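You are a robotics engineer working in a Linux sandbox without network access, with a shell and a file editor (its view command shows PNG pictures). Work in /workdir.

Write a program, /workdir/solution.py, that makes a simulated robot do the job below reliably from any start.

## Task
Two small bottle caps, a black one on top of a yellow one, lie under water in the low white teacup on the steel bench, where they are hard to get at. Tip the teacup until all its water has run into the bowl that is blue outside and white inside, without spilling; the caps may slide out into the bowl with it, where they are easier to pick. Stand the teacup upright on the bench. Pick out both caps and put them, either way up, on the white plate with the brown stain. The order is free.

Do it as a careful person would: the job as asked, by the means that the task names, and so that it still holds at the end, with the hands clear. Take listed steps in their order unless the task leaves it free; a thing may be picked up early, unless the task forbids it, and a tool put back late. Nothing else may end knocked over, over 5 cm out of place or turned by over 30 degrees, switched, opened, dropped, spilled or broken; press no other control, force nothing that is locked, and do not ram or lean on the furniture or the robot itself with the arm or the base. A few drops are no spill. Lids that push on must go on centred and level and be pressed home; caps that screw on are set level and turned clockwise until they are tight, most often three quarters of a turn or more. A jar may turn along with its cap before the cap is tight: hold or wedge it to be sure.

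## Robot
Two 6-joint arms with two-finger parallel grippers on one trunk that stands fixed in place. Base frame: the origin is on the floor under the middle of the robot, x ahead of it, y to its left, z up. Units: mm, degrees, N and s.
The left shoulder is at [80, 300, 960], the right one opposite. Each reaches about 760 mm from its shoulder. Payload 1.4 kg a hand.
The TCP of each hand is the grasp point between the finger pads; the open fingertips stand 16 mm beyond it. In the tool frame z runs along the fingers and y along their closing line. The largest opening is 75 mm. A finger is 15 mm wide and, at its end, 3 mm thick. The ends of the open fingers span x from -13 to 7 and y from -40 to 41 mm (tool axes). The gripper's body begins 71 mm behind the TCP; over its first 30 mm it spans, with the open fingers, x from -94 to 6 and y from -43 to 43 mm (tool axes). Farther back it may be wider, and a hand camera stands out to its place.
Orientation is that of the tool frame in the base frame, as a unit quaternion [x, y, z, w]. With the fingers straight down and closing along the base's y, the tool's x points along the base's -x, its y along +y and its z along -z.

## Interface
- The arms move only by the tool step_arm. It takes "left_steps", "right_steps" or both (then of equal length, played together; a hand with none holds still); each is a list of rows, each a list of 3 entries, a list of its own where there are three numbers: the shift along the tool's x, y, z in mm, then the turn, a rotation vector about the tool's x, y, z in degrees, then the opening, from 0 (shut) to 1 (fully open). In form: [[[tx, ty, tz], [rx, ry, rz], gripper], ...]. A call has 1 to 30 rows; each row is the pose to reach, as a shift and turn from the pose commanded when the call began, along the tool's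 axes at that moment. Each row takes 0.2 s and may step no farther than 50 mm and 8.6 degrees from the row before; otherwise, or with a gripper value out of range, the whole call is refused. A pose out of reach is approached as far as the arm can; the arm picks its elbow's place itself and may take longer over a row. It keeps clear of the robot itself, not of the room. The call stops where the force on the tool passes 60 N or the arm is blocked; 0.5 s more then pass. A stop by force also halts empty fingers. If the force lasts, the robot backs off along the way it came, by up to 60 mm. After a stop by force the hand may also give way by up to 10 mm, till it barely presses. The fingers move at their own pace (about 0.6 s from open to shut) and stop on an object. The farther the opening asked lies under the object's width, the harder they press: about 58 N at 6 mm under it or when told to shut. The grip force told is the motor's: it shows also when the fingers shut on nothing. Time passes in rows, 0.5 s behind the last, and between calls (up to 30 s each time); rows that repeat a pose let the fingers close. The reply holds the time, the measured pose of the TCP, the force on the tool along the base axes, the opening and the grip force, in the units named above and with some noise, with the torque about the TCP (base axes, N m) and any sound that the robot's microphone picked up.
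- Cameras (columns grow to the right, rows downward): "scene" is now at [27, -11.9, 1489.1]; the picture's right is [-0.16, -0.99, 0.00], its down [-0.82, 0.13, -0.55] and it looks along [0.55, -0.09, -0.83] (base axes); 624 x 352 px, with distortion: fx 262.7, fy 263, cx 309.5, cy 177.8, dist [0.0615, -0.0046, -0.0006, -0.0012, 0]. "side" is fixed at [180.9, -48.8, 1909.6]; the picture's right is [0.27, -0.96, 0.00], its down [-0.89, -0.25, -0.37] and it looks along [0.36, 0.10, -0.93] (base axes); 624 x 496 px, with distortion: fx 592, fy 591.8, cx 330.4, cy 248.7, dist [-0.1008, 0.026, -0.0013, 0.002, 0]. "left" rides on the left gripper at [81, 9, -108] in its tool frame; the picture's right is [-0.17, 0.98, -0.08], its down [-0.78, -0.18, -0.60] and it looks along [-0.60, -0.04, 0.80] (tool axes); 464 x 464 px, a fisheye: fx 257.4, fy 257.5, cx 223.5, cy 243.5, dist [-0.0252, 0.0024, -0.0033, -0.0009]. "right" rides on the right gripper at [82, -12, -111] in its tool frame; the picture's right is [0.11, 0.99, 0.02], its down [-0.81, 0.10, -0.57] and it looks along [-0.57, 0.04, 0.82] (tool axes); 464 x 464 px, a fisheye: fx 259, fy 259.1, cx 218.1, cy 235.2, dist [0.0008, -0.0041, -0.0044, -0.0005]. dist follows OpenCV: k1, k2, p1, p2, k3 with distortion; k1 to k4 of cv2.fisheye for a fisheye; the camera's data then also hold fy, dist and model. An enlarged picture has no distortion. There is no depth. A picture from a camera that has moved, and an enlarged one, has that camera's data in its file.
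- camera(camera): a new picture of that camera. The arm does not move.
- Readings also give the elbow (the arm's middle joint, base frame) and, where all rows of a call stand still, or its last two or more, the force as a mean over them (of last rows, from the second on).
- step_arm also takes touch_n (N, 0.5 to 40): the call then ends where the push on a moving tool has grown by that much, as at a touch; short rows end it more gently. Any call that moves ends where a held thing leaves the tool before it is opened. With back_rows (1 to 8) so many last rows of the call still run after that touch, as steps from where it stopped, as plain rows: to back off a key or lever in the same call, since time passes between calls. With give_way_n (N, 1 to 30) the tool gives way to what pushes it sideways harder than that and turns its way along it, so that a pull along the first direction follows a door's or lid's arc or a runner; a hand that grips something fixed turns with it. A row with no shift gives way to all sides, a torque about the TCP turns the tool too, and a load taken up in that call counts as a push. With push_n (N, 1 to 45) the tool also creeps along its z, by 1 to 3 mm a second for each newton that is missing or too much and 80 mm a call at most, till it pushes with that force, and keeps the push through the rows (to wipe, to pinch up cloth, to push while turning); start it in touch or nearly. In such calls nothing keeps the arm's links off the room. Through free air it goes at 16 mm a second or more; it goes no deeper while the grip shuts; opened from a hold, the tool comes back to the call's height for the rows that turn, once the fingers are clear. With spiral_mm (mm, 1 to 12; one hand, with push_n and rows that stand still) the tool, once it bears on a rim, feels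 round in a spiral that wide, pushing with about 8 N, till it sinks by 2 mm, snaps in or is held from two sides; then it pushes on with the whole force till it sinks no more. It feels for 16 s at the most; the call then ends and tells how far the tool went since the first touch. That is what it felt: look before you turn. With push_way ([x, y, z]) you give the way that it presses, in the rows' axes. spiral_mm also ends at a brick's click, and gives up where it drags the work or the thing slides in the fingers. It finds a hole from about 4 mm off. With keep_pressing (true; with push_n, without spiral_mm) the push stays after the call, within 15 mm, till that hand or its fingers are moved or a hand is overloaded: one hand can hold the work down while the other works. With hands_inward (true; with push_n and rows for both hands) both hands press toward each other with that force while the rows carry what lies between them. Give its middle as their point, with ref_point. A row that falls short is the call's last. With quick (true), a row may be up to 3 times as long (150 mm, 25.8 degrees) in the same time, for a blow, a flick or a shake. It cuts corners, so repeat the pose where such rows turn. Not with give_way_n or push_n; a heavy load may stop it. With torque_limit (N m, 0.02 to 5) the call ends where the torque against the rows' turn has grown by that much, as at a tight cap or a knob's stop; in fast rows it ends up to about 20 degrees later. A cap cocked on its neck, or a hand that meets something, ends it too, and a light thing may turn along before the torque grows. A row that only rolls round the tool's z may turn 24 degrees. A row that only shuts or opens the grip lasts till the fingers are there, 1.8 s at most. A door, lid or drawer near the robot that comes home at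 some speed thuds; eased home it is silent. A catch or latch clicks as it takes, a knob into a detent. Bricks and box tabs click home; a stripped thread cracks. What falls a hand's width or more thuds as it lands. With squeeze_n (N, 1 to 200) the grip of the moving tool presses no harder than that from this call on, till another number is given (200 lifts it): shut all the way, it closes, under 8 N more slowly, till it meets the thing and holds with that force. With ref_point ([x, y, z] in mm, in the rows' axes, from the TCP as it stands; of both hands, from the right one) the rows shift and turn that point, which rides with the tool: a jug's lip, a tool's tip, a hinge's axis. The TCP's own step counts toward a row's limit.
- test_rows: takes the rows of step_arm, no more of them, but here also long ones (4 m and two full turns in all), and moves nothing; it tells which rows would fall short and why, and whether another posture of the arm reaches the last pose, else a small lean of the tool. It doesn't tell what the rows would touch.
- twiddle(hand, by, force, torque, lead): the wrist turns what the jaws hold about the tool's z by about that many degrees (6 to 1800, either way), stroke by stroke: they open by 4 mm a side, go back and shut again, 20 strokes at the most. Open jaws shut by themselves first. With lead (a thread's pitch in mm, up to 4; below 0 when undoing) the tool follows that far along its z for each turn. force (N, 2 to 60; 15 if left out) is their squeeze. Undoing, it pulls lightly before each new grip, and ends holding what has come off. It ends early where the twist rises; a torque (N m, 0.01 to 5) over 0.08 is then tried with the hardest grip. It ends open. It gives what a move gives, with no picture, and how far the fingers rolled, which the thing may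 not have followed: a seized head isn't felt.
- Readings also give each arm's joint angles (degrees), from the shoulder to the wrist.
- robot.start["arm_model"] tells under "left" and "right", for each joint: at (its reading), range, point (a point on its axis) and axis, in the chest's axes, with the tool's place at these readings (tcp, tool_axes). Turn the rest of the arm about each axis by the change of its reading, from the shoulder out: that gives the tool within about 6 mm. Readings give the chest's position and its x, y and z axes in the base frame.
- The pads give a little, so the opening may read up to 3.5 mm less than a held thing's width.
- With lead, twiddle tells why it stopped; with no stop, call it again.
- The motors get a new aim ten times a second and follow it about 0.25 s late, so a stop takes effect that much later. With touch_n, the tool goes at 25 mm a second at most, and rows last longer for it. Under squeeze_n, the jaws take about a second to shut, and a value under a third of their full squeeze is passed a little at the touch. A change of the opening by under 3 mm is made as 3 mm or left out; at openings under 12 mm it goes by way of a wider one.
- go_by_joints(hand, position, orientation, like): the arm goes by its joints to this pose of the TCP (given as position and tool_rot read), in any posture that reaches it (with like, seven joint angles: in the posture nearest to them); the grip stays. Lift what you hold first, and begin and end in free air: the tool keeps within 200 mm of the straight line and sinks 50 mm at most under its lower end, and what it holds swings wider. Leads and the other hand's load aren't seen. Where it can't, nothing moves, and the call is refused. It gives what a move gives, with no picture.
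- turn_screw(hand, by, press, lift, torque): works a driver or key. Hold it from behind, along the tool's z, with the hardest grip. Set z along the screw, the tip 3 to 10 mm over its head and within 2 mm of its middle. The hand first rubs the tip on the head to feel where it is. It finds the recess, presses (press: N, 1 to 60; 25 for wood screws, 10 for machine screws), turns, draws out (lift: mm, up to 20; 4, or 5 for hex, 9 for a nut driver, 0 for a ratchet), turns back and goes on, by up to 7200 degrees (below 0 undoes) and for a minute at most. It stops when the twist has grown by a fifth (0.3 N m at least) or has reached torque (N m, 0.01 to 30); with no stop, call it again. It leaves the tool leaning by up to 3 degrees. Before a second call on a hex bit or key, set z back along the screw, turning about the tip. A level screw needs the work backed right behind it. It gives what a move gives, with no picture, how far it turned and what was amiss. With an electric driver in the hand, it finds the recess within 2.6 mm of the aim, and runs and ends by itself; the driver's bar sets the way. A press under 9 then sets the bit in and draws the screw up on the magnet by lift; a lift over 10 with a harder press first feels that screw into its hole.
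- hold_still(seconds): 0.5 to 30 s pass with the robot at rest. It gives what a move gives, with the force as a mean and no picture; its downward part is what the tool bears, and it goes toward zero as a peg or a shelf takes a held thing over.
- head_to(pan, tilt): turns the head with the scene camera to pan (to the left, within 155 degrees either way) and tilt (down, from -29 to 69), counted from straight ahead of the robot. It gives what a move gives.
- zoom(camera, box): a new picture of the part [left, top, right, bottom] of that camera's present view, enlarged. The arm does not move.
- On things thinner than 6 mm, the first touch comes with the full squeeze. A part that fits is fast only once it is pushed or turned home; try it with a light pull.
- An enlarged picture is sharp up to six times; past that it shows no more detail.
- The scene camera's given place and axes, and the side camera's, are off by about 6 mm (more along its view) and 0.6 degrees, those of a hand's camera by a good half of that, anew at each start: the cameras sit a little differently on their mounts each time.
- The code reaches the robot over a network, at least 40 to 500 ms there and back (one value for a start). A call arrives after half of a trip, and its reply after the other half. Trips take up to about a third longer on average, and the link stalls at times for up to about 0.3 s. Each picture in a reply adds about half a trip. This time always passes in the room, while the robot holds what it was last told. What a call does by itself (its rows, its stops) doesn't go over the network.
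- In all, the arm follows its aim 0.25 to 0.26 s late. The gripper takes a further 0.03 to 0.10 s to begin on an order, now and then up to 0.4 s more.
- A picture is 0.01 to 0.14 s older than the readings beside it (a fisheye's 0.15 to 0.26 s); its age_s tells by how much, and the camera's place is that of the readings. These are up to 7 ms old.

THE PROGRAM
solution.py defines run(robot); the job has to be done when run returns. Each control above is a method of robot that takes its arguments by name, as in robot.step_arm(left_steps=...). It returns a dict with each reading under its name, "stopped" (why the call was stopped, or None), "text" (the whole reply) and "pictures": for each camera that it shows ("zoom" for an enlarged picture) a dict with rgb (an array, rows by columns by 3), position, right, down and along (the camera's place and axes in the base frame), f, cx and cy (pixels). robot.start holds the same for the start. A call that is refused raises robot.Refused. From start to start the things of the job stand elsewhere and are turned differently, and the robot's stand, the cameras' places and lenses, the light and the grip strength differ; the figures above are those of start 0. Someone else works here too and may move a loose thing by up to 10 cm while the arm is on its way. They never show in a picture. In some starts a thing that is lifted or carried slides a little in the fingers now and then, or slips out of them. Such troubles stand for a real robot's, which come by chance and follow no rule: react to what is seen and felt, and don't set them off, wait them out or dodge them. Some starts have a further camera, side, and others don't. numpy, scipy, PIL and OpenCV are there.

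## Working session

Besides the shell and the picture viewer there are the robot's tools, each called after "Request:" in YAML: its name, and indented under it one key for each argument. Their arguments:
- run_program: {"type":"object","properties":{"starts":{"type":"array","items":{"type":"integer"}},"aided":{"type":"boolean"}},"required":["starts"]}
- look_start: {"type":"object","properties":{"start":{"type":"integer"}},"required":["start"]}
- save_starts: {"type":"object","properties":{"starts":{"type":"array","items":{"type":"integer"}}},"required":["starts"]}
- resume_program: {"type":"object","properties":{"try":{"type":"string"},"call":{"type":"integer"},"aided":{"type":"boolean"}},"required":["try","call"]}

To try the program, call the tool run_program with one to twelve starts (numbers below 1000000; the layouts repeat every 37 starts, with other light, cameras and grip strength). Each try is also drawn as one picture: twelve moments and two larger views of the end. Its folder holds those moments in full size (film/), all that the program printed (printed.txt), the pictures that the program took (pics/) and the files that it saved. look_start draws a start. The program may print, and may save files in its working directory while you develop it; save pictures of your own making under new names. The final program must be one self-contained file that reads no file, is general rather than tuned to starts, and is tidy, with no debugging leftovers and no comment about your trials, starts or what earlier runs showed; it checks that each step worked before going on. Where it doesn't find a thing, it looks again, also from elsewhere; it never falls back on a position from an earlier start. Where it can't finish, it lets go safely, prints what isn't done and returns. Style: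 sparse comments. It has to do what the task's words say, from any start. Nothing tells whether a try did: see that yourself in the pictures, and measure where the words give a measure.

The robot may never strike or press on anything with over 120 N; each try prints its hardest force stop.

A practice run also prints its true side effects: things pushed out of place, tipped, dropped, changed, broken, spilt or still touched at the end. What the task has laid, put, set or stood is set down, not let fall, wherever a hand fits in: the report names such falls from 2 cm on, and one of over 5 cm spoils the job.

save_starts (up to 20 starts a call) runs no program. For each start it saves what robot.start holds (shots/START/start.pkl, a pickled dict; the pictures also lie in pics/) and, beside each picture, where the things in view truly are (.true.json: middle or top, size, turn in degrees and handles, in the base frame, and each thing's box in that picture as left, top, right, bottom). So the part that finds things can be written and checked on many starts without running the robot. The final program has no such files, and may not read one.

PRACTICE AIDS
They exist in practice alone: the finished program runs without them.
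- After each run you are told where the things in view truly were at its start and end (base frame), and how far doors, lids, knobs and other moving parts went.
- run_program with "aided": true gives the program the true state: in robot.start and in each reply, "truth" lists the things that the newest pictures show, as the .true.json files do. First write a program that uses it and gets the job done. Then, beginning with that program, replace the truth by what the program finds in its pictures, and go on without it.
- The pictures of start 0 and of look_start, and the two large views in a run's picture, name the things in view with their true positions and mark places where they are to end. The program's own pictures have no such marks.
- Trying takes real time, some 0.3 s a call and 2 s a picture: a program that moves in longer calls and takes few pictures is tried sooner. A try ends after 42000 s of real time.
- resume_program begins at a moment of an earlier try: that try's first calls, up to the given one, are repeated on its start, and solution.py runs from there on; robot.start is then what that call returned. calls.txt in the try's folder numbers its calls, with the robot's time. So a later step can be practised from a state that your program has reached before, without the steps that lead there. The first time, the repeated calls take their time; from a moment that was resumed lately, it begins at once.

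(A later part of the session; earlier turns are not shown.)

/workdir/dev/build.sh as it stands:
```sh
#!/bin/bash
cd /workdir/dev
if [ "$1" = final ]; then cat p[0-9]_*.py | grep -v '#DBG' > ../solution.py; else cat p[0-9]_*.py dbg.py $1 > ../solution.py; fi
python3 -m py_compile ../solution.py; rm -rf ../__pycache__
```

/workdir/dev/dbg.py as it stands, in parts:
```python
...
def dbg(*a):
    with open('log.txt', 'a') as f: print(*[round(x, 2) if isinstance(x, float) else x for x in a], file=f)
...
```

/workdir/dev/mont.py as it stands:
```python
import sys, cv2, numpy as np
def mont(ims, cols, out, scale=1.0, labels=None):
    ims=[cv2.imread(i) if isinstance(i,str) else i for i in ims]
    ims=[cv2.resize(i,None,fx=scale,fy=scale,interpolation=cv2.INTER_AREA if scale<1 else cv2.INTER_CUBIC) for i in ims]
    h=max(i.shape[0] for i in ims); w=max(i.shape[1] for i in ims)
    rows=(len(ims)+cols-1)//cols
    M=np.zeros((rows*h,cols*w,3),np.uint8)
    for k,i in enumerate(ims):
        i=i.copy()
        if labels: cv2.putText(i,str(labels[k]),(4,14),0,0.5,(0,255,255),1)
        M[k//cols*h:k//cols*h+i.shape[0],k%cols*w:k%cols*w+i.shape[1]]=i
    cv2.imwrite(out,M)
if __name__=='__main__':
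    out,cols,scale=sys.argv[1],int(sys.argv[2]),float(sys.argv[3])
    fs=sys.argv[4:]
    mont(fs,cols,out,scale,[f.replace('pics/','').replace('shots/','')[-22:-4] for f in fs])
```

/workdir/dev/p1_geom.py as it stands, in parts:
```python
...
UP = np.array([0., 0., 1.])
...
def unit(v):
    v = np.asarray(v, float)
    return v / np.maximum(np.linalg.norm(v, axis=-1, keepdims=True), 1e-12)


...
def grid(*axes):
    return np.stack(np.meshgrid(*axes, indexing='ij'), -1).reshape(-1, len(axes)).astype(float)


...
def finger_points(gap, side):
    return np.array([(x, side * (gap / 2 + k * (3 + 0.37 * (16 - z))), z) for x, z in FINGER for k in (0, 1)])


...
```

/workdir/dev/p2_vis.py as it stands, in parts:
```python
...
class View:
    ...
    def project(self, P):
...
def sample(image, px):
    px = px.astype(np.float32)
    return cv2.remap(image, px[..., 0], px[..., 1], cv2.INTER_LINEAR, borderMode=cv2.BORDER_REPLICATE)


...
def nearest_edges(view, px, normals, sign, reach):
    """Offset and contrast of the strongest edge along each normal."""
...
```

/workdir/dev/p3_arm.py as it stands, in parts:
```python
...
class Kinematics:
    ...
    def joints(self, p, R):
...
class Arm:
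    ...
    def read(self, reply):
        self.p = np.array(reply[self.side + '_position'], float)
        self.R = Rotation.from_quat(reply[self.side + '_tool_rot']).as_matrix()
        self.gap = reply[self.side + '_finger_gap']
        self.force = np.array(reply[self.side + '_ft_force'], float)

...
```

```bash
cd /workdir; tail -32 runs/010_start0/log.txt | cut -c1-200 | grep -v '^   r' ; tail -32 runs/010_start0/log.txt | grep '^   r' | cut -c1-110 | tail -8
```

```text
TRUE feel [541.0, -38.0, 883.0] tilt 2 in tool [ 23.6 -51.5  15.4] e [ 0.6 -1.1  0.6] gap 6.7
TRUE feel [534.0, -41.0, 883.0] tilt 4 in tool [ 25.7 -51.1  17.9] e [ -5.3  -4.2 -21.1] gap 6.6
TRUE lift [529.0, -42.0, 883.0] tilt 5 in tool [ 27.2 -49.9  18.5] e [ -8.5  -5.7 -27.4] gap 6.6
TRUE lift [529.0, -42.0, 890.0] tilt 5 in tool [ 27.2 -50.1  19. ] e [ -8.8  -5.7 -28.1] gap 6.6
TRUE lift [530.0, -41.0, 899.0] tilt 5 in tool [ 27.  -50.2  19.3] e [ -8.2  -4.9 -26.9] gap 6.6
TRUE lift [530.0, -41.0, 907.0] tilt 6 in tool [ 26.5 -49.8  19.1] e [ -8.   -5.3 -27.4] gap 6.6
TRUE lift [530.0, -41.0, 913.0] tilt 6 in tool [ 27.1 -49.9  19.8] e [ -8.1  -5.3 -28.5] gap 6.6
TRUE lift [530.0, -41.0, 921.0] tilt 6 in tool [ 27.6 -50.1  19.2] e [ -7.6  -4.8 -28.4] gap 6.6
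TRUE lift [531.0, -40.0, 930.0] tilt 6 in tool [ 27.1 -49.7  19.3] e [ -6.7  -4.3 -27.7] gap 6.6
TRUE lift [531.0, -40.0, 937.0] tilt 6 in tool [ 27.1 -49.8  18.7] e [ -6.4  -3.9 -29.1] gap 6.6
TRUE lift [532.0, -39.0, 946.0] tilt 6 in tool [ 26.8 -49.4  19.4] e [ -5.9  -3.7 -27.9] gap 6.6
TRUE lift [532.0, -39.0, 954.0] tilt 6 in tool [ 27.  -49.1  19.2] e [ -5.5  -3.8 -27.9] gap 6.6
TRUE lift [532.0, -39.0, 962.0] tilt 6 in tool [ 27.3 -49.1  19.3] e [ -5.4  -3.8 -27.6] gap 6.6
TRUE lift [533.0, -39.0, 971.0] tilt 6 in tool [ 26.5 -49.5  19.3] e [ -5.1  -3.7 -27.2] gap 6.6
TRUE lift [533.0, -39.0, 980.0] tilt 6 in tool [ 27.2 -49.3  19. ] e [ -4.5  -3.6 -25.8] gap 6.6
TRUE lift [534.0, -38.0, 989.0] tilt 6 in tool [ 27.  -48.8  20.1] e [ -4.1  -3.6 -24.3] gap 6.6
   r 48.5 [514   6 993] e [ -6.7  -4.3 -27.7] F [-1  0 -6] q [87 17 88  1] g 6.6 7.9  
   r 50.3 [ 514    6 1001] e [ -6.4  -3.9 -29.1] F [ 0 -1 -4] q [85 18 88  1] g 6.6 8.0  
   r 52.0 [ 514    6 1009] e [ -5.9  -3.7 -27.9] F [-1  0 -5] q [84 20 88  1] g 6.6 7.9  
   r 53.8 [ 514    6 1017] e [ -5.5  -3.8 -27.9] F [ 3  2 -5] q [82 22 88  1] g 6.6 8.2  
   r 55.6 [ 514    6 1025] e [ -5.4  -3.8 -27.6] F [ 0  0 -4] q [80 24 87  1] g 6.6 8.1  
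   r 57.4 [ 514    6 1033] e [ -5.1  -3.7 -27.2] F [ 0 -2 -4] q [78 25 87  1] g 6.6 8.4  
   r 59.1 [ 514    6 1041] e [ -4.5  -3.6 -25.8] F [-2 -2 -5] q [76 27 87  1] g 6.6 7.6  
   r 60.9 [ 514    6 1049] e [ -4.1  -3.6 -24.3] F [-2  0 -4] q [74 29 87  1] g 6.6 8.0  
```

```bash
cd /workdir; sed -n 6,22p runs/010_start0/log.txt | cut -c1-200; sed -n 20,32p runs/010_start0/calls.txt | cut -c1-220; echo; sed -n 20,34p runs/009_start0/calls.txt | cut -c1-220
```

```text
   r 16.1 [ 510   -8 1029] e [-3.6 -3.7  0.7] F [-7 -5 -3] q [80 26 92 -2] g 36.0 0.0  
   r 16.9 [ 510   -8 1029] e [-3.6 -3.8  0.8] F [-4 -4 -1] q [80 26 92 -2] g 36.0 0.1  
4 sight teacup 0.91 [532.3 -24.9 917. ] d [ 2.4 17.3 -8.4] tilt [ 1.3 -6.4]
   r 19.2 [516  14 969] e [ 1.1 -1.9  8.7] F [ 0 -1  2] q [89  9 89  1] g 36.0 0.0  
   r 20.0 [516  14 969] e [ 1.1 -1.9  8.8] F [0 0 2] q [89  9 89  1] g 36.0 0.0  
5 sight teacup 0.98 [533.2 -29.3 916.5] d [ 0.9 -4.4 -0.5] tilt [ 1.7 -6.3]
   r 22.2 [512   8 935] e [-0.1  1.7  8.1] F [-1  0  1] q [95  3 88  1] g 36.0 0.1  
   r 24.0 [513   4 906] e [ 2.1  2.1 13.1] F [-2  0  2] q [98 -1 88  1] g 36.0 0.0  
   r 25.2 [512   4 902] e [1.2 0.6 8.3] F [0 1 3] q [99 -1 88  1] g 36.0 0.1  
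   r 26.4 [512   5 905] e [ 0.2 -0.1  4.4] F [-4 -2  1] q [99 -1 88  1] g 36.0 0.1  
   r 27.6 [513   6 909] e [-0.5 -0.2  1.3] F [-2 -1  0] q [99 -1 88  1] g 36.0 0.0  
   r 28.9 [514   6 912] e [-1.3 -0.3 -1.2] F [-1 -2  0] q [98 -1 88  1] g 36.0 0.0  
   r 32.5 [514   6 912] e [ 0.6 -1.1  0.6] F [-1 -1  0] q [98 -1 88  1] g 6.7 9.8  
   r 33.7 [514   6 912] e [ 0.6 -1.1  0.6] F [-2 -1  0] q [98 -1 88  1] g 6.7 9.3  
TRUE feel [541.0, -38.0, 883.0] tilt 2 in tool [ 23.6 -51.5  15.4] e [ 0.6 -1.1  0.6] gap 6.7
   r 36.1 [514   6 937] e [ -5.3  -4.2 -21.1] F [-1  0 -4] q [96  4 88  1] g 6.6 7.9  
TRUE feel [534.0, -41.0, 883.0] tilt 4 in tool [ 25.7 -51.1  17.9] e [ -5.3  -4.2 -21.1] gap 6.6
20 24.0 s step_arm
21 25.2 s step_arm
22 26.4 s step_arm
23 27.6 s step_arm
24 28.9 s step_arm
25 32.5 s step_arm
26 33.7 s step_arm
27 33.8 s camera
28 36.1 s step_arm
29 36.2 s camera
30 37.8 s step_arm
31 38.0 s camera
32 39.6 s step_arm

20 23.8 s step_arm
21 27.6 s step_arm
22 28.9 s step_arm
23 29.0 s camera
24 31.2 s step_arm
25 31.3 s camera
26 33.5 s step_arm
27 33.6 s camera
28 35.5 s step_arm
29 35.6 s camera
30 36.6 s step_arm
```

```bash
cd /workdir/dev; cat > exp.py <<'E'
def run(robot):
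    r=robot.start
    R=Rotation.from_quat(r['right_tool_rot']).as_matrix()
    up=R.T@UP
    def go(zs,g,**o):
        r=robot.step_arm(right_steps=[[(up*z).tolist(),[0,0,0],g] for z in zs],**o)
        t=robot.camera(camera='right')
        T={t['name']:t for t in t['truth']}; c=T['used teacup']
        Q=Rotation.from_quat(r['right_tool_rot']).as_matrix()
        dbg(r['time_s'],r['right_position'],c['centre'],'tilt',c['tilt'],'in tool',Q.T@(np.array(c['centre'])-r['right_position']),'gap',r['right_finger_gap'],r['right_grip_force'],r['stopped'])
    go([0]*6,0,squeeze_n=200)
    go([0]*3,0)
    go([5,10,15,20,25],0)
    for k in range(12): go([2,4,6,8],0)
    go([-16,-32,-48],0)
    go([16,32,48],0)
    go([-16,-32,-48],0)
    go([24,48],0)
E
./build.sh exp.py
```

```text
(no output)
```

Request:
resume_program:
  try: "010_start0"
  call: 24
  aided: true

```text
start 0: the program ran to its end; ended at 59 s after 38 calls; force stops 0; side effects: used teacup is still touched; picture: runs/011_start0/film.png
truly, at the start (base frame, mm): used teacup middle [533.0, -52.0, 882.0], turned -84.0 degrees; used bowl middle [540.0, -223.0, 885.0], turned 98.0 degrees; steel bench top top [694.0, 401.0, 851.0], turned -84.0 degrees; drink bottle cap middle [531.0, -40.0, 877.0], turned -84.0 degrees; used plate middle [471.0, 267.0, 861.0], turned -48.0 degrees; steel bench drawer middle [526.0, 382.0, 709.0], slid to 0.0 (shut 0.0, open 605.0); used paper cup middle [599.0, 400.0, 880.0], turned -110.0 degrees; used teaspoon middle [472.0, 684.0, 858.0], turned -89.0 degrees; used fork middle [394.0, 730.0, 862.0], turned -84.0 degrees
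truly, at the end (base frame, mm): used teacup middle [532.0, -40.0, 974.0], turned -71.0 degrees; used bowl middle [540.0, -223.0, 885.0], turned 98.0 degrees; steel bench top top [694.0, 401.0, 851.0], turned -84.0 degrees; drink bottle cap middle [530.0, -26.0, 969.0], turned -76.0 degrees; used plate middle [471.0, 267.0, 861.0], turned -48.0 degrees; used fork middle [394.0, 730.0, 862.0], turned -84.0 degrees; used teaspoon middle [472.0, 684.0, 858.0], turned -89.0 degrees; used paper cup middle [599.0, 400.0, 880.0], turned -110.0 degrees; dish brush middle [322.0, 923.0, 871.0], turned -84.0 degrees; bread crumb middle [584.0, 691.0, 854.0], turned 70.0 degrees; dish rack middle [904.0, -166.0, 916.0], turned -79.0 degrees; water bottle middle [640.0, 661.0, 958.0], turned 115.0 degrees
truly, parts that move: steel bench drawer slides from 0 (shut) to 605 (open) mm: 0 at the start, 0 to 0 on the way, 0 at the end
```

```bash
cd /workdir; cat $(ls -d runs/* | tail -1)/log.txt | cut -c1-200
```

```text
30.9 [514.7, 5.2, 913.3] [541.0, -38.0, 883.0] tilt 3 in tool [ 24.5 -51.4  15.2] gap 6.2 58.1 None
32.3 [514.7, 5.2, 913.3] [541.0, -38.0, 883.0] tilt 3 in tool [ 24.5 -51.4  15.2] gap 6.1 58.2 None
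34.1 [508.2, 1.6, 915.0] [532.0, -42.0, 883.0] tilt 4 in tool [ 26.3 -50.5  15.7] gap 6.1 57.9 None
35.6 [505.1, 0.7, 918.0] [529.0, -43.0, 885.0] tilt 5 in tool [ 26.3 -50.9  16.8] gap 6.1 57.8 None
37.2 [505.2, 0.6, 926.2] [529.0, -43.0, 893.0] tilt 5 in tool [ 26.5 -50.8  16.8] gap 6.1 58.0 None
39.0 [505.4, 0.8, 933.4] [529.0, -43.0, 901.0] tilt 5 in tool [ 26.  -50.9  16.1] gap 6.1 57.5 None
40.5 [505.6, 1.1, 941.4] [529.0, -43.0, 909.0] tilt 5 in tool [ 26.2 -51.   15.9] gap 6.1 58.2 None
42.1 [505.4, 1.3, 949.9] [529.0, -42.0, 917.0] tilt 5 in tool [ 26.2 -50.5  16.5] gap 6.1 57.9 None
43.7 [506.5, 1.5, 958.7] [530.0, -41.0, 926.0] tilt 5 in tool [ 25.8 -49.8  16.7] gap 6.1 58.0 None
45.3 [507.0, 2.0, 966.2] [530.0, -41.0, 933.0] tilt 5 in tool [ 26.6 -50.   16.7] gap 6.1 58.5 None
46.9 [507.0, 2.0, 972.8] [530.0, -41.0, 940.0] tilt 5 in tool [ 26.3 -49.9  16.4] gap 6.1 57.9 None
48.5 [507.7, 2.2, 982.1] [531.0, -41.0, 949.0] tilt 5 in tool [ 26.4 -50.3  16.6] gap 6.1 57.4 None
50.1 [508.1, 2.6, 989.7] [531.0, -40.0, 957.0] tilt 5 in tool [ 26.2 -49.6  16.3] gap 6.1 57.7 None
51.7 [508.5, 2.5, 997.8] [532.0, -40.0, 965.0] tilt 5 in tool [ 25.9 -49.8  16.8] gap 6.1 58.6 None
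53.2 [508.5, 2.4, 1005.0] [532.0, -40.0, 972.0] tilt 5 in tool [ 26.  -49.8  17. ] gap 6.1 58.2 None
54.6 [507.4, 2.1, 968.9] [531.0, -40.0, 936.0] tilt 5 in tool [ 25.9 -49.6  16.8] gap 6.1 57.8 None
56.0 [509.3, 2.8, 1005.9] [532.0, -39.0, 973.0] tilt 5 in tool [ 26.2 -48.8  16.6] gap 6.1 58.2 None
57.3 [507.3, 2.9, 969.7] [531.0, -40.0, 937.0] tilt 5 in tool [ 26.  -50.3  16.3] gap 6.1 57.9 None
58.5 [508.6, 2.0, 1007.0] [532.0, -40.0, 974.0] tilt 5 in tool [ 25.9 -49.4  17. ] gap 6.1 57.8 None
```

```bash
cd /workdir/dev; cat > exp.py <<'E'
def run(robot):
    r=robot.start
    R=Rotation.from_quat(r['right_tool_rot']).as_matrix()
    up=R.T@UP
    def go(zs,g,**o):
        r=robot.step_arm(right_steps=[[(up*z).tolist(),[0,0,0],g] for z in zs],**o)
        t=robot.camera(camera='right')
        T={t['name']:t for t in t['truth']}; c=T['used teacup']
        Q=Rotation.from_quat(r['right_tool_rot']).as_matrix()
        dbg(r['time_s'],r['right_position'],c['centre'],'tilt',c['tilt'],'in tool',Q.T@(np.array(c['centre'])-r['right_position']),'gap',r['right_finger_gap'],r['right_grip_force'],r['stopped'])
    for k in range(12): go([2,4,6,8],0)
    go([-16,-32,-48],0)
    go([16,32,48],0)
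E
./build.sh exp.py
```

```text
(no output)
```

Request:
resume_program:
  try: "009_start0"
  call: 24
  aided: true

```text
start 0: the program ran to its end; ended at 53 s after 28 calls; force stops 0; side effects: used teacup is still touched; picture: runs/012_start0/film.png
truly, at the start (base frame, mm): used teacup middle [533.0, -52.0, 882.0], turned -84.0 degrees; used bowl middle [540.0, -223.0, 885.0], turned 98.0 degrees; steel bench top top [694.0, 401.0, 851.0], turned -84.0 degrees; drink bottle cap middle [531.0, -40.0, 877.0], turned -84.0 degrees; used plate middle [471.0, 267.0, 861.0], turned -48.0 degrees; steel bench drawer middle [526.0, 382.0, 709.0], slid to 0.0 (shut 0.0, open 605.0); used paper cup middle [599.0, 400.0, 880.0], turned -110.0 degrees; used teaspoon middle [472.0, 684.0, 858.0], turned -89.0 degrees; used fork middle [394.0, 730.0, 862.0], turned -84.0 degrees
truly, at the end (base frame, mm): used teacup middle [533.0, -42.0, 958.0], turned -68.0 degrees; used bowl middle [540.0, -223.0, 885.0], turned 98.0 degrees; steel bench top top [694.0, 401.0, 851.0], turned -84.0 degrees; drink bottle cap middle [532.0, -36.0, 953.0], turned -63.0 degrees; used plate middle [471.0, 267.0, 861.0], turned -48.0 degrees; used fork middle [394.0, 730.0, 862.0], turned -84.0 degrees; used teaspoon middle [472.0, 684.0, 858.0], turned -89.0 degrees; used paper cup middle [599.0, 400.0, 880.0], turned -110.0 degrees; dish brush middle [322.0, 923.0, 871.0], turned -84.0 degrees; bread crumb middle [584.0, 691.0, 854.0], turned 70.0 degrees; dish rack middle [904.0, -166.0, 916.0], turned -79.0 degrees; water bottle middle [640.0, 661.0, 958.0], turned 115.0 degrees
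truly, parts that move: steel bench drawer slides from 0 (shut) to 605 (open) mm: 0 at the start, 0 to 0 on the way, 0 at the end
```

```bash
cd /workdir; cat $(ls -d runs/* | tail -1)/log.txt | cut -c1-200
```

```text
32.6 [509.1, -0.4, 919.4] [535.0, -43.0, 883.0] tilt 4 in tool [ 27.9 -51.1  20.5] gap 5.1 58.1 None
34.2 [505.0, -1.5, 923.5] [533.0, -43.0, 884.0] tilt 5 in tool [ 28.  -51.8  24.5] gap 5.0 57.4 None
35.8 [504.1, -2.4, 926.6] [531.0, -44.0, 886.0] tilt 5 in tool [ 29.1 -51.4  24.8] gap 4.6 57.7 None
37.3 [504.7, -1.8, 934.8] [532.0, -43.0, 894.0] tilt 5 in tool [ 28.8 -51.3  25.3] gap 4.6 57.7 None
39.1 [504.6, -0.9, 943.7] [532.0, -43.0, 903.0] tilt 5 in tool [ 29.  -52.1  24.9] gap 4.6 58.1 None
40.7 [505.0, -1.8, 951.0] [532.0, -43.0, 910.0] tilt 5 in tool [ 29.2 -51.2  25.1] gap 4.6 57.7 None
42.3 [505.1, -1.3, 959.2] [533.0, -43.0, 919.0] tilt 5 in tool [ 28.2 -52.1  25.1] gap 4.6 58.0 None
43.9 [505.4, -1.5, 967.1] [533.0, -43.0, 926.0] tilt 5 in tool [ 29.  -51.8  25.5] gap 4.6 57.9 None
45.5 [505.9, -1.7, 974.3] [533.0, -42.0, 933.0] tilt 5 in tool [ 28.9 -50.5  26. ] gap 4.6 57.5 None
47.1 [506.2, -1.2, 983.8] [533.0, -42.0, 943.0] tilt 5 in tool [ 29.  -50.8  25. ] gap 4.6 58.0 None
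48.7 [506.4, -1.4, 990.4] [533.0, -42.0, 950.0] tilt 5 in tool [ 28.6 -50.5  24.8] gap 4.6 58.4 None
50.2 [506.3, -1.1, 997.9] [533.0, -42.0, 957.0] tilt 5 in tool [ 29.  -50.9  25.1] gap 4.6 57.7 None
51.6 [505.5, -0.3, 965.2] [534.0, -42.0, 925.0] tilt 5 in tool [ 28.4 -52.5  24.7] gap 4.6 57.6 None
53.0 [506.3, -1.5, 998.5] [533.0, -42.0, 958.0] tilt 5 in tool [ 28.7 -50.5  24.9] gap 4.6 58.1 None
```

```bash
cd /workdir/dev; for f in t6 t7 t8 t9; do echo "== $f"; head -c 2200 $f.py; done; ls -la /tmp/*.pkl ../*.pkl 2>/dev/null
```

```text
== t6
from vis import *
from mont import mont
import time
ims=[]; ALL={}
for s in [0,5,6,11]:
    D=pickle.load(open(f'/workdir/runs/006_start{s}/views.pkl','rb'))
    print('start',s,end=' scene: ')
    for nm,sh,z in zip(['cup','bowl','plate'],[CUP,BOWL,PLATE],D['zs']):
        t,ax,q=find_near(mk(z),sh,D[nm],tilt=0.6); print(nm,np.round(t-D[nm],1),'%.2f'%q,end='; ')
    print()
    obs=[]; t0=time.time()
    for i,l in enumerate(D['log']):
        v=mk(l['v']); gripper_mask(v,l['p'],l['R'],75)
        nm,sh=('bowl',BOWL) if i<10 else ('cup',CUP) if i<13 else ('plate',PLATE)
        t,ax,q=find_near(v,sh,D[nm],span=36)
        obs.append(dict(nm=nm,q=l['q'],p=l['p'],R=l['R'],top=t,ax=ax,qual=q,true=D[nm],cam=v.p))
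        im=v.rgb[...,::-1].copy(); im[v.hidden]=im[v.hidden]//2+[60,0,0]; draw(im,v,sh,t,ax); 
        if s==6: ims.append(im[::-1,::-1].copy())
    print(np.round([o['qual'] for o in obs],2),time.time()-t0)
    ALL[s]=(D['kin'],obs)
pickle.dump(ALL,open('/tmp/obs.pkl','wb'))
mont(ims[6:],5,'/tmp/a.png',0.8)
== t7
from vis import *
ALL=pickle.load(open('/tmp/obs.pkl','rb'))
for s,(kd,obs) in ALL.items():
    K=Kin.__new__(Kin); K.__dict__=kd
    obs=[o for o in obs if o['qual']>0.72]
    def res(x,mode):
        r=[]
        for o in obs:
            q=K.joints(o['p'],o['R']); p0,R0=K.fk(q)
            p,R=K.fk(q+x[:6])
            p=p+R@x[6:9]; R=R@Rot.from_rotvec(x[9:12],degrees=True).as_matrix()
            r+=list(p+R@(R0.T@(o['top']-p0))-o['true'])+list(np.degrees((R@R0.T@o['ax'])[:2])*1.5)
        return np.r_[r,x/np.array([3]*6+[3*mode+1e-3]*3+[0.5*mode+1e-3]*3)]
    r=res(np.zeros(12),1)[:-12].reshape(-1,5); print(s,len(obs),'raw rms',np.sqrt((r**2).mean(0)))
    for mode in (0,1):
        x=least_squares(res,np.zeros(12),args=(mode,),loss='soft_l1',f_scale=2).x
        r=res(x,mode)[:-12].reshape(-1,5); print('   x',np.round(x,1),'rms',np.sqrt((r**2).mean(0)))
== t8
from vis import *
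from mont import mont
ims=[]
for s in [0,5,6,11]:
    D=pickle.load(open(f'/workdir/runs/006_start{s}/views.pkl','rb'))
    for nm,sh,z in zip(['cup','bowl'],[CUP,BOWL],D['zs']):
        v=mk(z); t,ax,q=find_near(v,sh,D[nm],tilt=3)
        B=frame(ax); P,N,pol=outline(sh,(v.p-t)@B)
        px=v.project(t+P@B.T); n=v.project(t+(P+N)@B.T)-px; sc=np.median(np.linalg.norm(n,axis=1))
        ss,g=edge_strength(v,px,unit(n),pol,4); off=ss[g.argmax(1)]/sc
        k=72 if nm=='bowl' else 144
        print(s,nm,'tilt',np.degrees(ax[:2]),'outer',np.round(off[:72].reshape(8,9).mean(1),1),'inner',np.round(off[72:k].reshape(8,-1).mean(1),1) if k>72 else '', 'wall',dict(zip(np.round(P[k:,2]).astype(int).tolist(),np.round(off[k:].reshape(2,-1).mean(0),1).tolist())))
        if s in (5,6):
            im=cv2.resize(v.rgb[...,::-1],None,fx=2,fy=2,interpolation=cv2.INTER_CUBIC)
            for u in px: cv2.circle(im,tuple(np.int32(np.round(u*2+0.5))),1,(0,0,255),-1)
            ims.append(im[90:620,370:870])
mont(ims,4,'/tmp/a.png')
== t9
exec(open('p1_geom.py').read()+open('p2_vis.py').read())
import pickle,time
np.set_printoptions(suppress=True, linewidth=200, precision=2)
def mk(d):
    return View(dict(rgb=d['rgb'],position=d['p'],right=d['R'][:,0],down=d['R'][:,1],along=d['R'][:,2],f=d['f'][0],fy=d['f'][1],cx=d['c'][0],cy=d['c'][1],dist=d['k'],model='fisheye' if d['fisheye'] else 'radial'))
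for s in [0,5,6,11]:
    D=pickle.load(open(f'/workdir/runs/006_start{s}/views.pkl','rb'))
    w=mk(D['wide'])
    for nm,V,z in zip(['cup','bowl','plate'],[teacup(),blue_bowl(),white_plate()],D['zs']):
        t0=time.time()
        tops=grid(np.arange(280,830,4),np.arange(-560,420,4),[850+V.height])
        pk=peaks(tops,rim_scores(w,V.radius,tops,UP,2),3,40)
        v=mk(z); q,t,ax=find_near(v,V,pk[0][1],UP,9,0.6); V.top=t
        print(s,nm,[('%.2f'%a,int(flat_distance(p,D[nm])),int(looks_right(w,V,p))) for a,p in pk],'%.2f'%q,t-D[nm],looks_right(v,V,t),handle_azimuth(v,V) if nm=='cup' else '','%.1fs'%(time.time()-t0))
-rw-r--r-- 1 agent agent 34869 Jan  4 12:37 /tmp/obs.pkl
```

```bash
cd /workdir/dev; cp /tmp/obs.pkl obs.pkl; python3 t7.py
```

```text
0 15 raw rms [10.73  9.54  9.76  2.53  8.1 ]
   x [ 1.5  0.5 -1.2  2.3  3.9 -2.9  0.  -0.  -0.   0.   0.   0. ] rms [7.37 4.49 5.6  2.31 1.85]
   x [ 1.5  0.8 -0.9  1.3  3.4 -3.4  3.8  1.2 -5.1  0.5  0.1 -0.1] rms [8.1  2.57 4.47 2.35 1.68]
5 16 raw rms [2.1  2.96 8.36 2.43 1.75]
   x [-0.6  1.5 -0.5  0.3 -1.   1.  -0.   0.   0.  -0.  -0.  -0. ] rms [1.77 2.01 1.74 1.29 1.28]
   x [-0.5  1.4 -1.2  1.3 -0.9  1.   0.7  0.2  4.2  0.2 -0.3  0. ] rms [1.02 1.01 1.8  1.27 1.29]
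6 15 raw rms [3.76 2.06 5.53 1.56 1.03]
   x [-0.1  0.1  0.3  0.2 -0.2  0.6  0.   0.  -0.   0.   0.  -0. ] rms [2.68 2.03 2.79 1.16 1.07]
   x [-0.4  0.1  0.   0.3 -0.7  0.1  3.9  1.4  0.8  0.4  0.  -0. ] rms [2.2  1.45 2.15 0.94 1.26]
11 16 raw rms [4.02 4.3  4.54 1.74 1.88]
   x [-0.2  1.  -1.2  1.5 -0.7  1.3  0.   0.  -0.  -0.   0.  -0. ] rms [2.5  2.02 3.22 1.7  1.16]
   x [-0.4  1.  -1.2  1.2 -0.8  0.7  2.9  3.2 -1.3  0.2 -0.1 -0. ] rms [2.   1.17 2.61 1.38 1.05]
```

```bash
cd /workdir/dev; cat > t10.py <<'E'
import numpy as np,glob
np.set_printoptions(suppress=True, linewidth=200, precision=2)
for f in ['009_start0','010_start0','009_start5','009_start11']:
    A=np.loadtxt(f'../runs/{f}/joints.txt'); A=A[A[:,0]==1]
    mv=A[:,8:14]-A[:,2:8]; e=A[:,14:20]-A[:,8:14]
    print(f)
    for g in (0,1):
        for sgn in (1,-1):
            print('  grip',g,'dir',sgn,[ '%5.2f±%.2f(%d)'%(np.median(e[m,j]),e[m,j].std(),m.sum()) if m.sum() else '-' for j in range(6) for m in [(A[:,1]==g)&(mv[:,j]*sgn>2.5)]])
E
python3 t10.py
```

```text
009_start0
  grip 0 dir 1 ['-0.16±0.00(1)', '-0.62±0.04(2)', '-0.46±0.07(3)', ' 0.35±0.00(1)', '-0.16±0.00(1)', '-0.38±0.00(1)']
  grip 0 dir -1 [' 0.04±0.00(1)', ' 0.59±0.00(1)', ' 0.33±0.00(1)', ' 0.52±0.23(4)', '-0.01±0.00(1)', ' 0.14±0.00(1)']
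  grip 1 dir 1 ['-', '-2.51±0.00(1)', '-', '-0.40±4.32(4)', '-9.73±8.90(2)', '-7.42±7.35(2)']
  grip 1 dir -1 ['-', ' 1.17±0.00(1)', ' 1.48±2.98(4)', '-', '-', '-']
010_start0
  grip 0 dir 1 ['-0.22±0.00(1)', '-0.81±0.12(2)', '-0.61±0.25(3)', ' 0.20±0.00(1)', '-0.30±0.00(1)', '-0.33±0.00(1)']
  grip 0 dir -1 [' 0.01±0.00(1)', ' 0.32±0.00(1)', ' 0.93±0.00(1)', ' 0.33±0.32(4)', ' 0.37±0.00(1)', ' 0.31±0.00(1)']
  grip 1 dir 1 ['-', '-', '-', ' 0.27±0.00(1)', '-', '-']
  grip 1 dir -1 ['-', '-', ' 1.09±0.00(1)', '-', '-', '-']
009_start5
  grip 0 dir 1 ['-0.10±0.00(1)', '-0.45±0.09(3)', '-0.40±0.20(6)', ' 0.09±0.14(3)', ' 0.00±0.00(1)', '-0.29±0.00(1)']
  grip 0 dir -1 [' 0.27±0.13(3)', ' 0.68±0.24(3)', ' 0.33±0.19(2)', ' 0.35±0.13(4)', ' 0.46±0.00(1)', ' 0.14±0.00(1)']
  grip 1 dir 1 ['-0.01±0.20(2)', '-0.05±0.12(6)', '-0.26±0.24(11)', ' 0.75±0.73(7)', '-1.29±0.36(5)', '-0.60±0.84(8)']
  grip 1 dir -1 [' 0.19±0.13(11)', ' 1.02±0.49(9)', ' 0.91±0.41(6)', ' 1.45±0.48(14)', ' 1.27±0.76(11)', ' 0.26±0.19(3)']
009_start11
  grip 0 dir 1 ['-0.28±0.00(1)', '-0.56±0.22(3)', '-0.30±0.09(5)', '-0.36±0.31(3)', '-0.23±0.00(1)', '-0.52±0.00(1)']
  grip 0 dir -1 [' 0.12±0.11(3)', ' 0.62±0.19(3)', ' 0.65±0.23(3)', ' 0.40±0.12(5)', '-', '-']
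  grip 1 dir 1 ['-0.25±0.09(2)', '-0.11±0.17(6)', '-0.13±0.22(11)', ' 0.27±0.62(7)', '-1.55±0.30(5)', '-0.95±0.75(9)']
  grip 1 dir -1 [' 0.17±0.10(12)', ' 1.11±0.47(8)', ' 1.11±0.37(6)', ' 1.31±0.56(14)', ' 1.23±0.68(11)', ' 0.27±0.26(2)']
```

```bash
cd /workdir/dev
cat > t11.py <<'E'
exec(open('p1_geom.py').read()+open('p2_vis.py').read())
import pickle
from mont import mont
ims=[]
for s in range(0,12):
    d=pickle.load(open(f'/workdir/shots/{s}/start.pkl','rb'))
    v=View(d['pictures']['right']); p=np.array(d['right_position']); R=Rotation.from_quat(d['right_tool_rot']).as_matrix()
    im=cv2.resize(v.rgb[...,::-1],None,fx=2,fy=2,interpolation=cv2.INTER_CUBIC)
    for sd in (-1,1):
        for u in v.project(p+finger_points(d['right_finger_gap'],sd)@R.T): cv2.circle(im,tuple(np.int32(np.round(u*2+0.5))),1,(0,0,255),-1)
    ims.append(im[380:680,150:750])
mont(ims,2,'/tmp/a.png')
E
python3 t11.py
```

```text
(no output)
```

View /tmp/a.png

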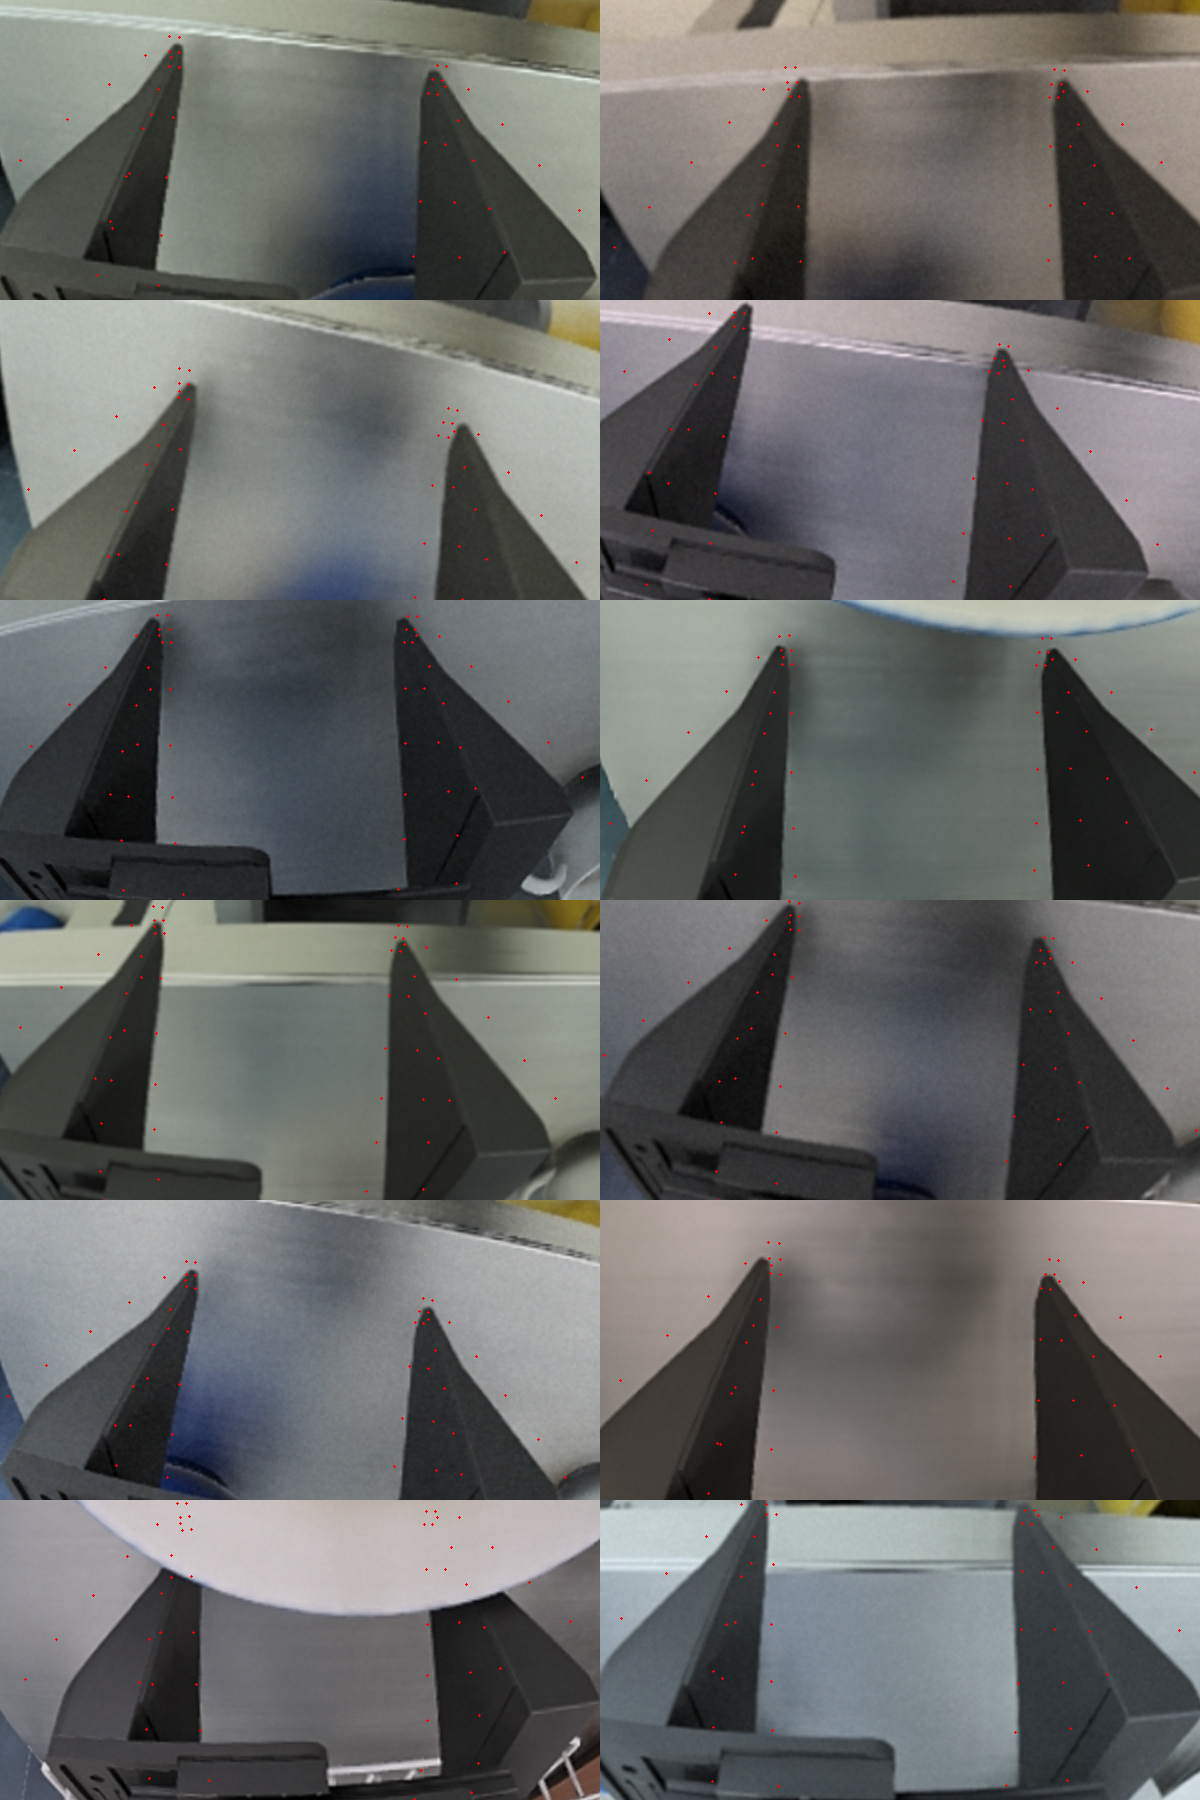

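```bash
cd /workdir/dev; cat > t12.py <<'E'
exec(open('p1_geom.py').read()+open('p2_vis.py').read())
import pickle
from mont import mont
np.set_printoptions(suppress=True, linewidth=200, precision=2)
def sil(gap,m):
    a,b,xt,xs=m
    P,N=[],[]
    for sd in (-1,1):
        for z in np.arange(13,-8,-3): P.append((xt+(7-xt)*min(1,(16-z)/30),sd*(gap/2+a+b*(16-z)),z)); N.append((0,sd,b))
        for z in np.arange(10,-20,-4): P.append((xs-(16-z)*1.1,sd*gap/2,z)); N.append((0,-sd,0))
        for k in (0.3,0.5,0.7): P.append((xt,sd*(gap/2+a*k),16)); N.append((0.85,0,0.5))
    return np.array(P),unit(N)
def edges(v,p,R,gap,m,off,reach):
    P,N=sil(gap,m)
    px=v.project(p+(P+off)@R.T); n=unit(v.project(p+(P+N+off)@R.T)-px)
    o,c=nearest_edges(v,px,n,np.ones(len(px)),reach)
    return px+n*o[:,None],n,np.sqrt(np.clip(c/0.1,0,1))
D=[]
for s in range(40):
    d=pickle.load(open(f'/workdir/shots/{s}/start.pkl','rb'))
    for sd in ('right','left'):
        D.append([View(d['pictures'][sd]),np.array(d[sd+'_position']),Rotation.from_quat(d[sd+'_tool_rot']).as_matrix(),d[sd+'_finger_gap']])
m=np.array([2.5,0.3,4,-3.]); offs=np.zeros((len(D),3))
for it,reach in enumerate((12,8,5,3,3,3,3,3)):
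    E=[edges(*d,m,o,reach) for d,o in zip(D,offs)]
    def one(d,e,m,o):
        return e[2]*((d[0].project(d[1]+(sil(d[3],m)[0]+o)@d[2].T)-e[0])*e[1]).sum(1)
    fits=[least_squares(lambda o:np.r_[one(d,e,m,o),o/12],o0,loss='soft_l1',f_scale=0.4) for d,e,o0 in zip(D,E,offs)]
    offs=np.array([f.x for f in fits]); 
    ok=np.array([np.mean((np.abs(f.fun[:-3])<0.8)&(e[2]>0.7))>0.7 for f,e in zip(fits,E)])
    if it>1:
        idx=np.flatnonzero(ok)
        def al(x): 
            return np.concatenate([np.r_[one(D[i],E[i],x[:4],x[4+3*k:7+3*k]),x[4+3*k:7+3*k]/3] for k,i in enumerate(idx)])
        n=len(E[0][2])+3; S=np.zeros((n*len(idx),4+3*len(idx))); S[:,:4]=1
        for k in range(len(idx)): S[k*n:k*n+n,4+3*k:7+3*k]=1
        r=least_squares(al,np.r_[m,offs[idx].ravel()],jac_sparsity=S,loss='soft_l1',f_scale=1,max_nfev=20); m=r.x[:4]; offs[idx]=r.x[4:].reshape(-1,3)
        res=r.fun.reshape(len(idx),-1)[:,:-3]
    print(it,ok.sum(),m,offs[ok].mean(0),offs[ok].std(0))
print(res.mean(0),res.std(0)); print(np.flatnonzero(~ok)); print(offs[[0,10,12,22]])
E
python3 t12.py
```

```text
0 0 [ 2.5  0.3  4.  -3. ] [nan nan nan] [nan nan nan]
1 0 [ 2.5  0.3  4.  -3. ] [nan nan nan] [nan nan nan]/workdir/dev/t12.py:39: RuntimeWarning: Mean of empty slice.
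  print(it,ok.sum(),m,offs[ok].mean(0),offs[ok].std(0))
numpy/_core/_methods.py:136: RuntimeWarning: invalid value encountered in divide
  ret = um.true_divide(
numpy/_core/_methods.py:222: RuntimeWarning: Degrees of freedom <= 0 for slice
  ret = _var(a, axis=axis, dtype=dtype, out=out, ddof=ddof,
numpy/_core/_methods.py:180: RuntimeWarning: invalid value encountered in divide
  arrmean = um.true_divide(arrmean, div, out=arrmean,
numpy/_core/_methods.py:211: RuntimeWarning: invalid value encountered in divide
  ret = um.true_divide(
Traceback (most recent call last):
  File "/workdir/dev/t12.py", line 37, in <module>
    r=least_squares(al,np.r_[m,offs[idx].ravel()],jac_sparsity=S,loss='soft_l1',f_scale=1,max_nfev=20); m=r.x[:4]; offs[idx]=r.x[4:].reshape(-1,3)
  File "/workdir/dev/t12.py", line 34, in al
    return np.concatenate([np.r_[one(D[i],E[i],x[:4],x[4+3*k:7+3*k]),x[4+3*k:7+3*k]/3] for k,i in enumerate(idx)])
           ~~~~~~~~~~~~~~^^^^^^^^^^^^^^^^^^^^^^^^^^^^^^^^^^^^^^^^^^^^^^^^^^^^^^^^^^^^^^^^^^^^^^^^^^^^^^^^^^^^^^^^^
ValueError: need at least one array to concatenate
```

```bash
cd /workdir/dev; cat > t12.py <<'E'
exec(open('p1_geom.py').read()+open('p2_vis.py').read())
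import pickle
from mont import mont
np.set_printoptions(suppress=True, linewidth=200, precision=2)
def sil(gap,m):
    a,b,xt,xs,yi=m
    P,N=[],[]
    for sd in (-1,1):
        for z in np.arange(13,-8,-3): P.append((xt,sd*(gap/2+a+b*(16-z)),z)); N.append((0,sd,0))
        for z in np.arange(12,-16,-4): P.append((xs-(16-z)*1.1,sd*(gap/2+yi*(16-z)),z)); N.append((0,-sd,0))
        for k in (0.3,0.5,0.7): P.append((xt,sd*(gap/2+a*k),16)); N.append((0.85,0,0.5))
    return np.array(P),unit(N)
def score(d,m,offs):
    v,p,R,gap,G=d
    P,N=sil(gap,m)
    a,b=(sample(G,v.project(p+(offs[:,None]+P+k*N)@R.T)) for k in (0.6,-0.6))
    return np.tanh((a-b)/0.3)
def find(d,m):
    o=np.zeros(3)
    for st,n in ((1,8),(0.25,5)):
        s=np.arange(-n,n+1)*st; O=o+grid(s,s,s); sc=score(d,m,O).mean(1); o=O[sc.argmax()]
    return o,sc.max()
D=[]
for s in range(40):
    d=pickle.load(open(f'/workdir/shots/{s}/start.pkl','rb'))
    for sd in ('right','left'):
        v=View(d['pictures'][sd])
        D.append([v,np.array(d[sd+'_position']),Rotation.from_quat(d[sd+'_tool_rot']).as_matrix(),d[sd+'_finger_gap'],np.log(v.soft.mean(2)+25)])
m=np.array([2.5,0.3,4,-3.,0])
from scipy.optimize import minimize
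for it in range(6):
    F=[find(d,m) for d in D]; offs=np.array([f[0] for f in F]); q=np.array([f[1] for f in F]); ok=q>0.3
    print(m,ok.sum(),q.mean(),offs[ok].mean(0),offs[ok].std(0))
    f=lambda x:-np.mean([score(d,np.r_[x[:2],m[2:4],x[2]],o+grid([-.4,0,.4],[0],[-.8,0,.8])).mean(1).max() for d,o in zip(D[::2],offs[::2])])
    x=m[[0,1,4]]; x=minimize(f,x,method='Nelder-Mead',options=dict(maxfev=60,initial_simplex=np.vstack([x,x+np.diag([.5,.05,.03])]))).x; m[[0,1,4]]=x
print(np.sort(q)); print(offs[[0,10,12,22]])
print(np.mean([score(d,m,o[None])[0] for d,o in zip(D,offs)],0))
ims=[]
for d,o in list(zip(D,offs))[:8:2]:
    im=cv2.resize(d[0].rgb[...,::-1],None,fx=3,fy=3,interpolation=cv2.INTER_CUBIC)
    U=d[0].project(d[1]+(sil(d[3],m)[0]+o)@d[2].T)*3+1
    for u in U: cv2.circle(im,tuple(np.int32(np.round(u))),1,(0,0,255),-1)
    c=U.mean(0).astype(int); ims.append(im[c[1]-130:c[1]+170,c[0]-320:c[0]+320])
mont(ims,2,'/tmp/a.png')
E
time python3 t12.py
```

```text
[ 2.5  0.3  4.  -3.   0. ] 80 0.6860018 [ 0.15  0.04 -1.2 ] [3.71 2.25 3.96]
[ 3.27  0.18  4.   -3.    0.04] 79 0.83047867 [ 0.22  0.02 -0.16] [3.68 2.23 3.98]
[ 3.3   0.17  4.   -3.    0.05] 79 0.8314432 [0.11 0.   0.06] [3.69 2.23 3.94]
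[ 3.3   0.17  4.   -3.    0.05] 79 0.8314432 [0.11 0.   0.06] [3.69 2.23 3.94]
[ 3.3   0.17  4.   -3.    0.05] 79 0.8314432 [0.11 0.   0.06] [3.69 2.23 3.94]
[ 3.3   0.17  4.   -3.    0.05] 79 0.8314432 [0.11 0.   0.06] [3.69 2.23 3.94]
[0.26 0.48 0.5  0.51 0.56 0.68 0.7  0.72 0.73 0.74 0.74 0.76 0.77 0.77 0.78 0.79 0.8  0.8  0.81 0.81 0.81 0.81 0.81 0.83 0.83 0.83 0.83 0.84 0.84 0.84 0.84 0.84 0.84 0.85 0.85 0.85 0.86 0.86 0.86
 0.86 0.86 0.87 0.87 0.87 0.87 0.87 0.88 0.88 0.88 0.88 0.88 0.88 0.88 0.88 0.89 0.89 0.89 0.89 0.89 0.89 0.89 0.9  0.9  0.91 0.91 0.91 0.92 0.92 0.92 0.92 0.92 0.93 0.93 0.93 0.93 0.93 0.93 0.94
 0.94 0.95]
[[-3.25  0.25  6.75]
 [ 2.5   0.   -5.  ]
 [-2.    0.25 -2.  ]
 [-1.   -2.5   1.  ]]
[0.87 0.87 0.86 0.85 0.85 0.84 0.84 0.81 0.8  0.83 0.85 0.86 0.86 0.83 0.86 0.91 0.91 0.79 0.78 0.79 0.79 0.8  0.82 0.84 0.75 0.76 0.79 0.84 0.87 0.87 0.83 0.77 0.83 0.84]
real	0m19.308s
user	0m15.501s
sys	0m4.386s
```

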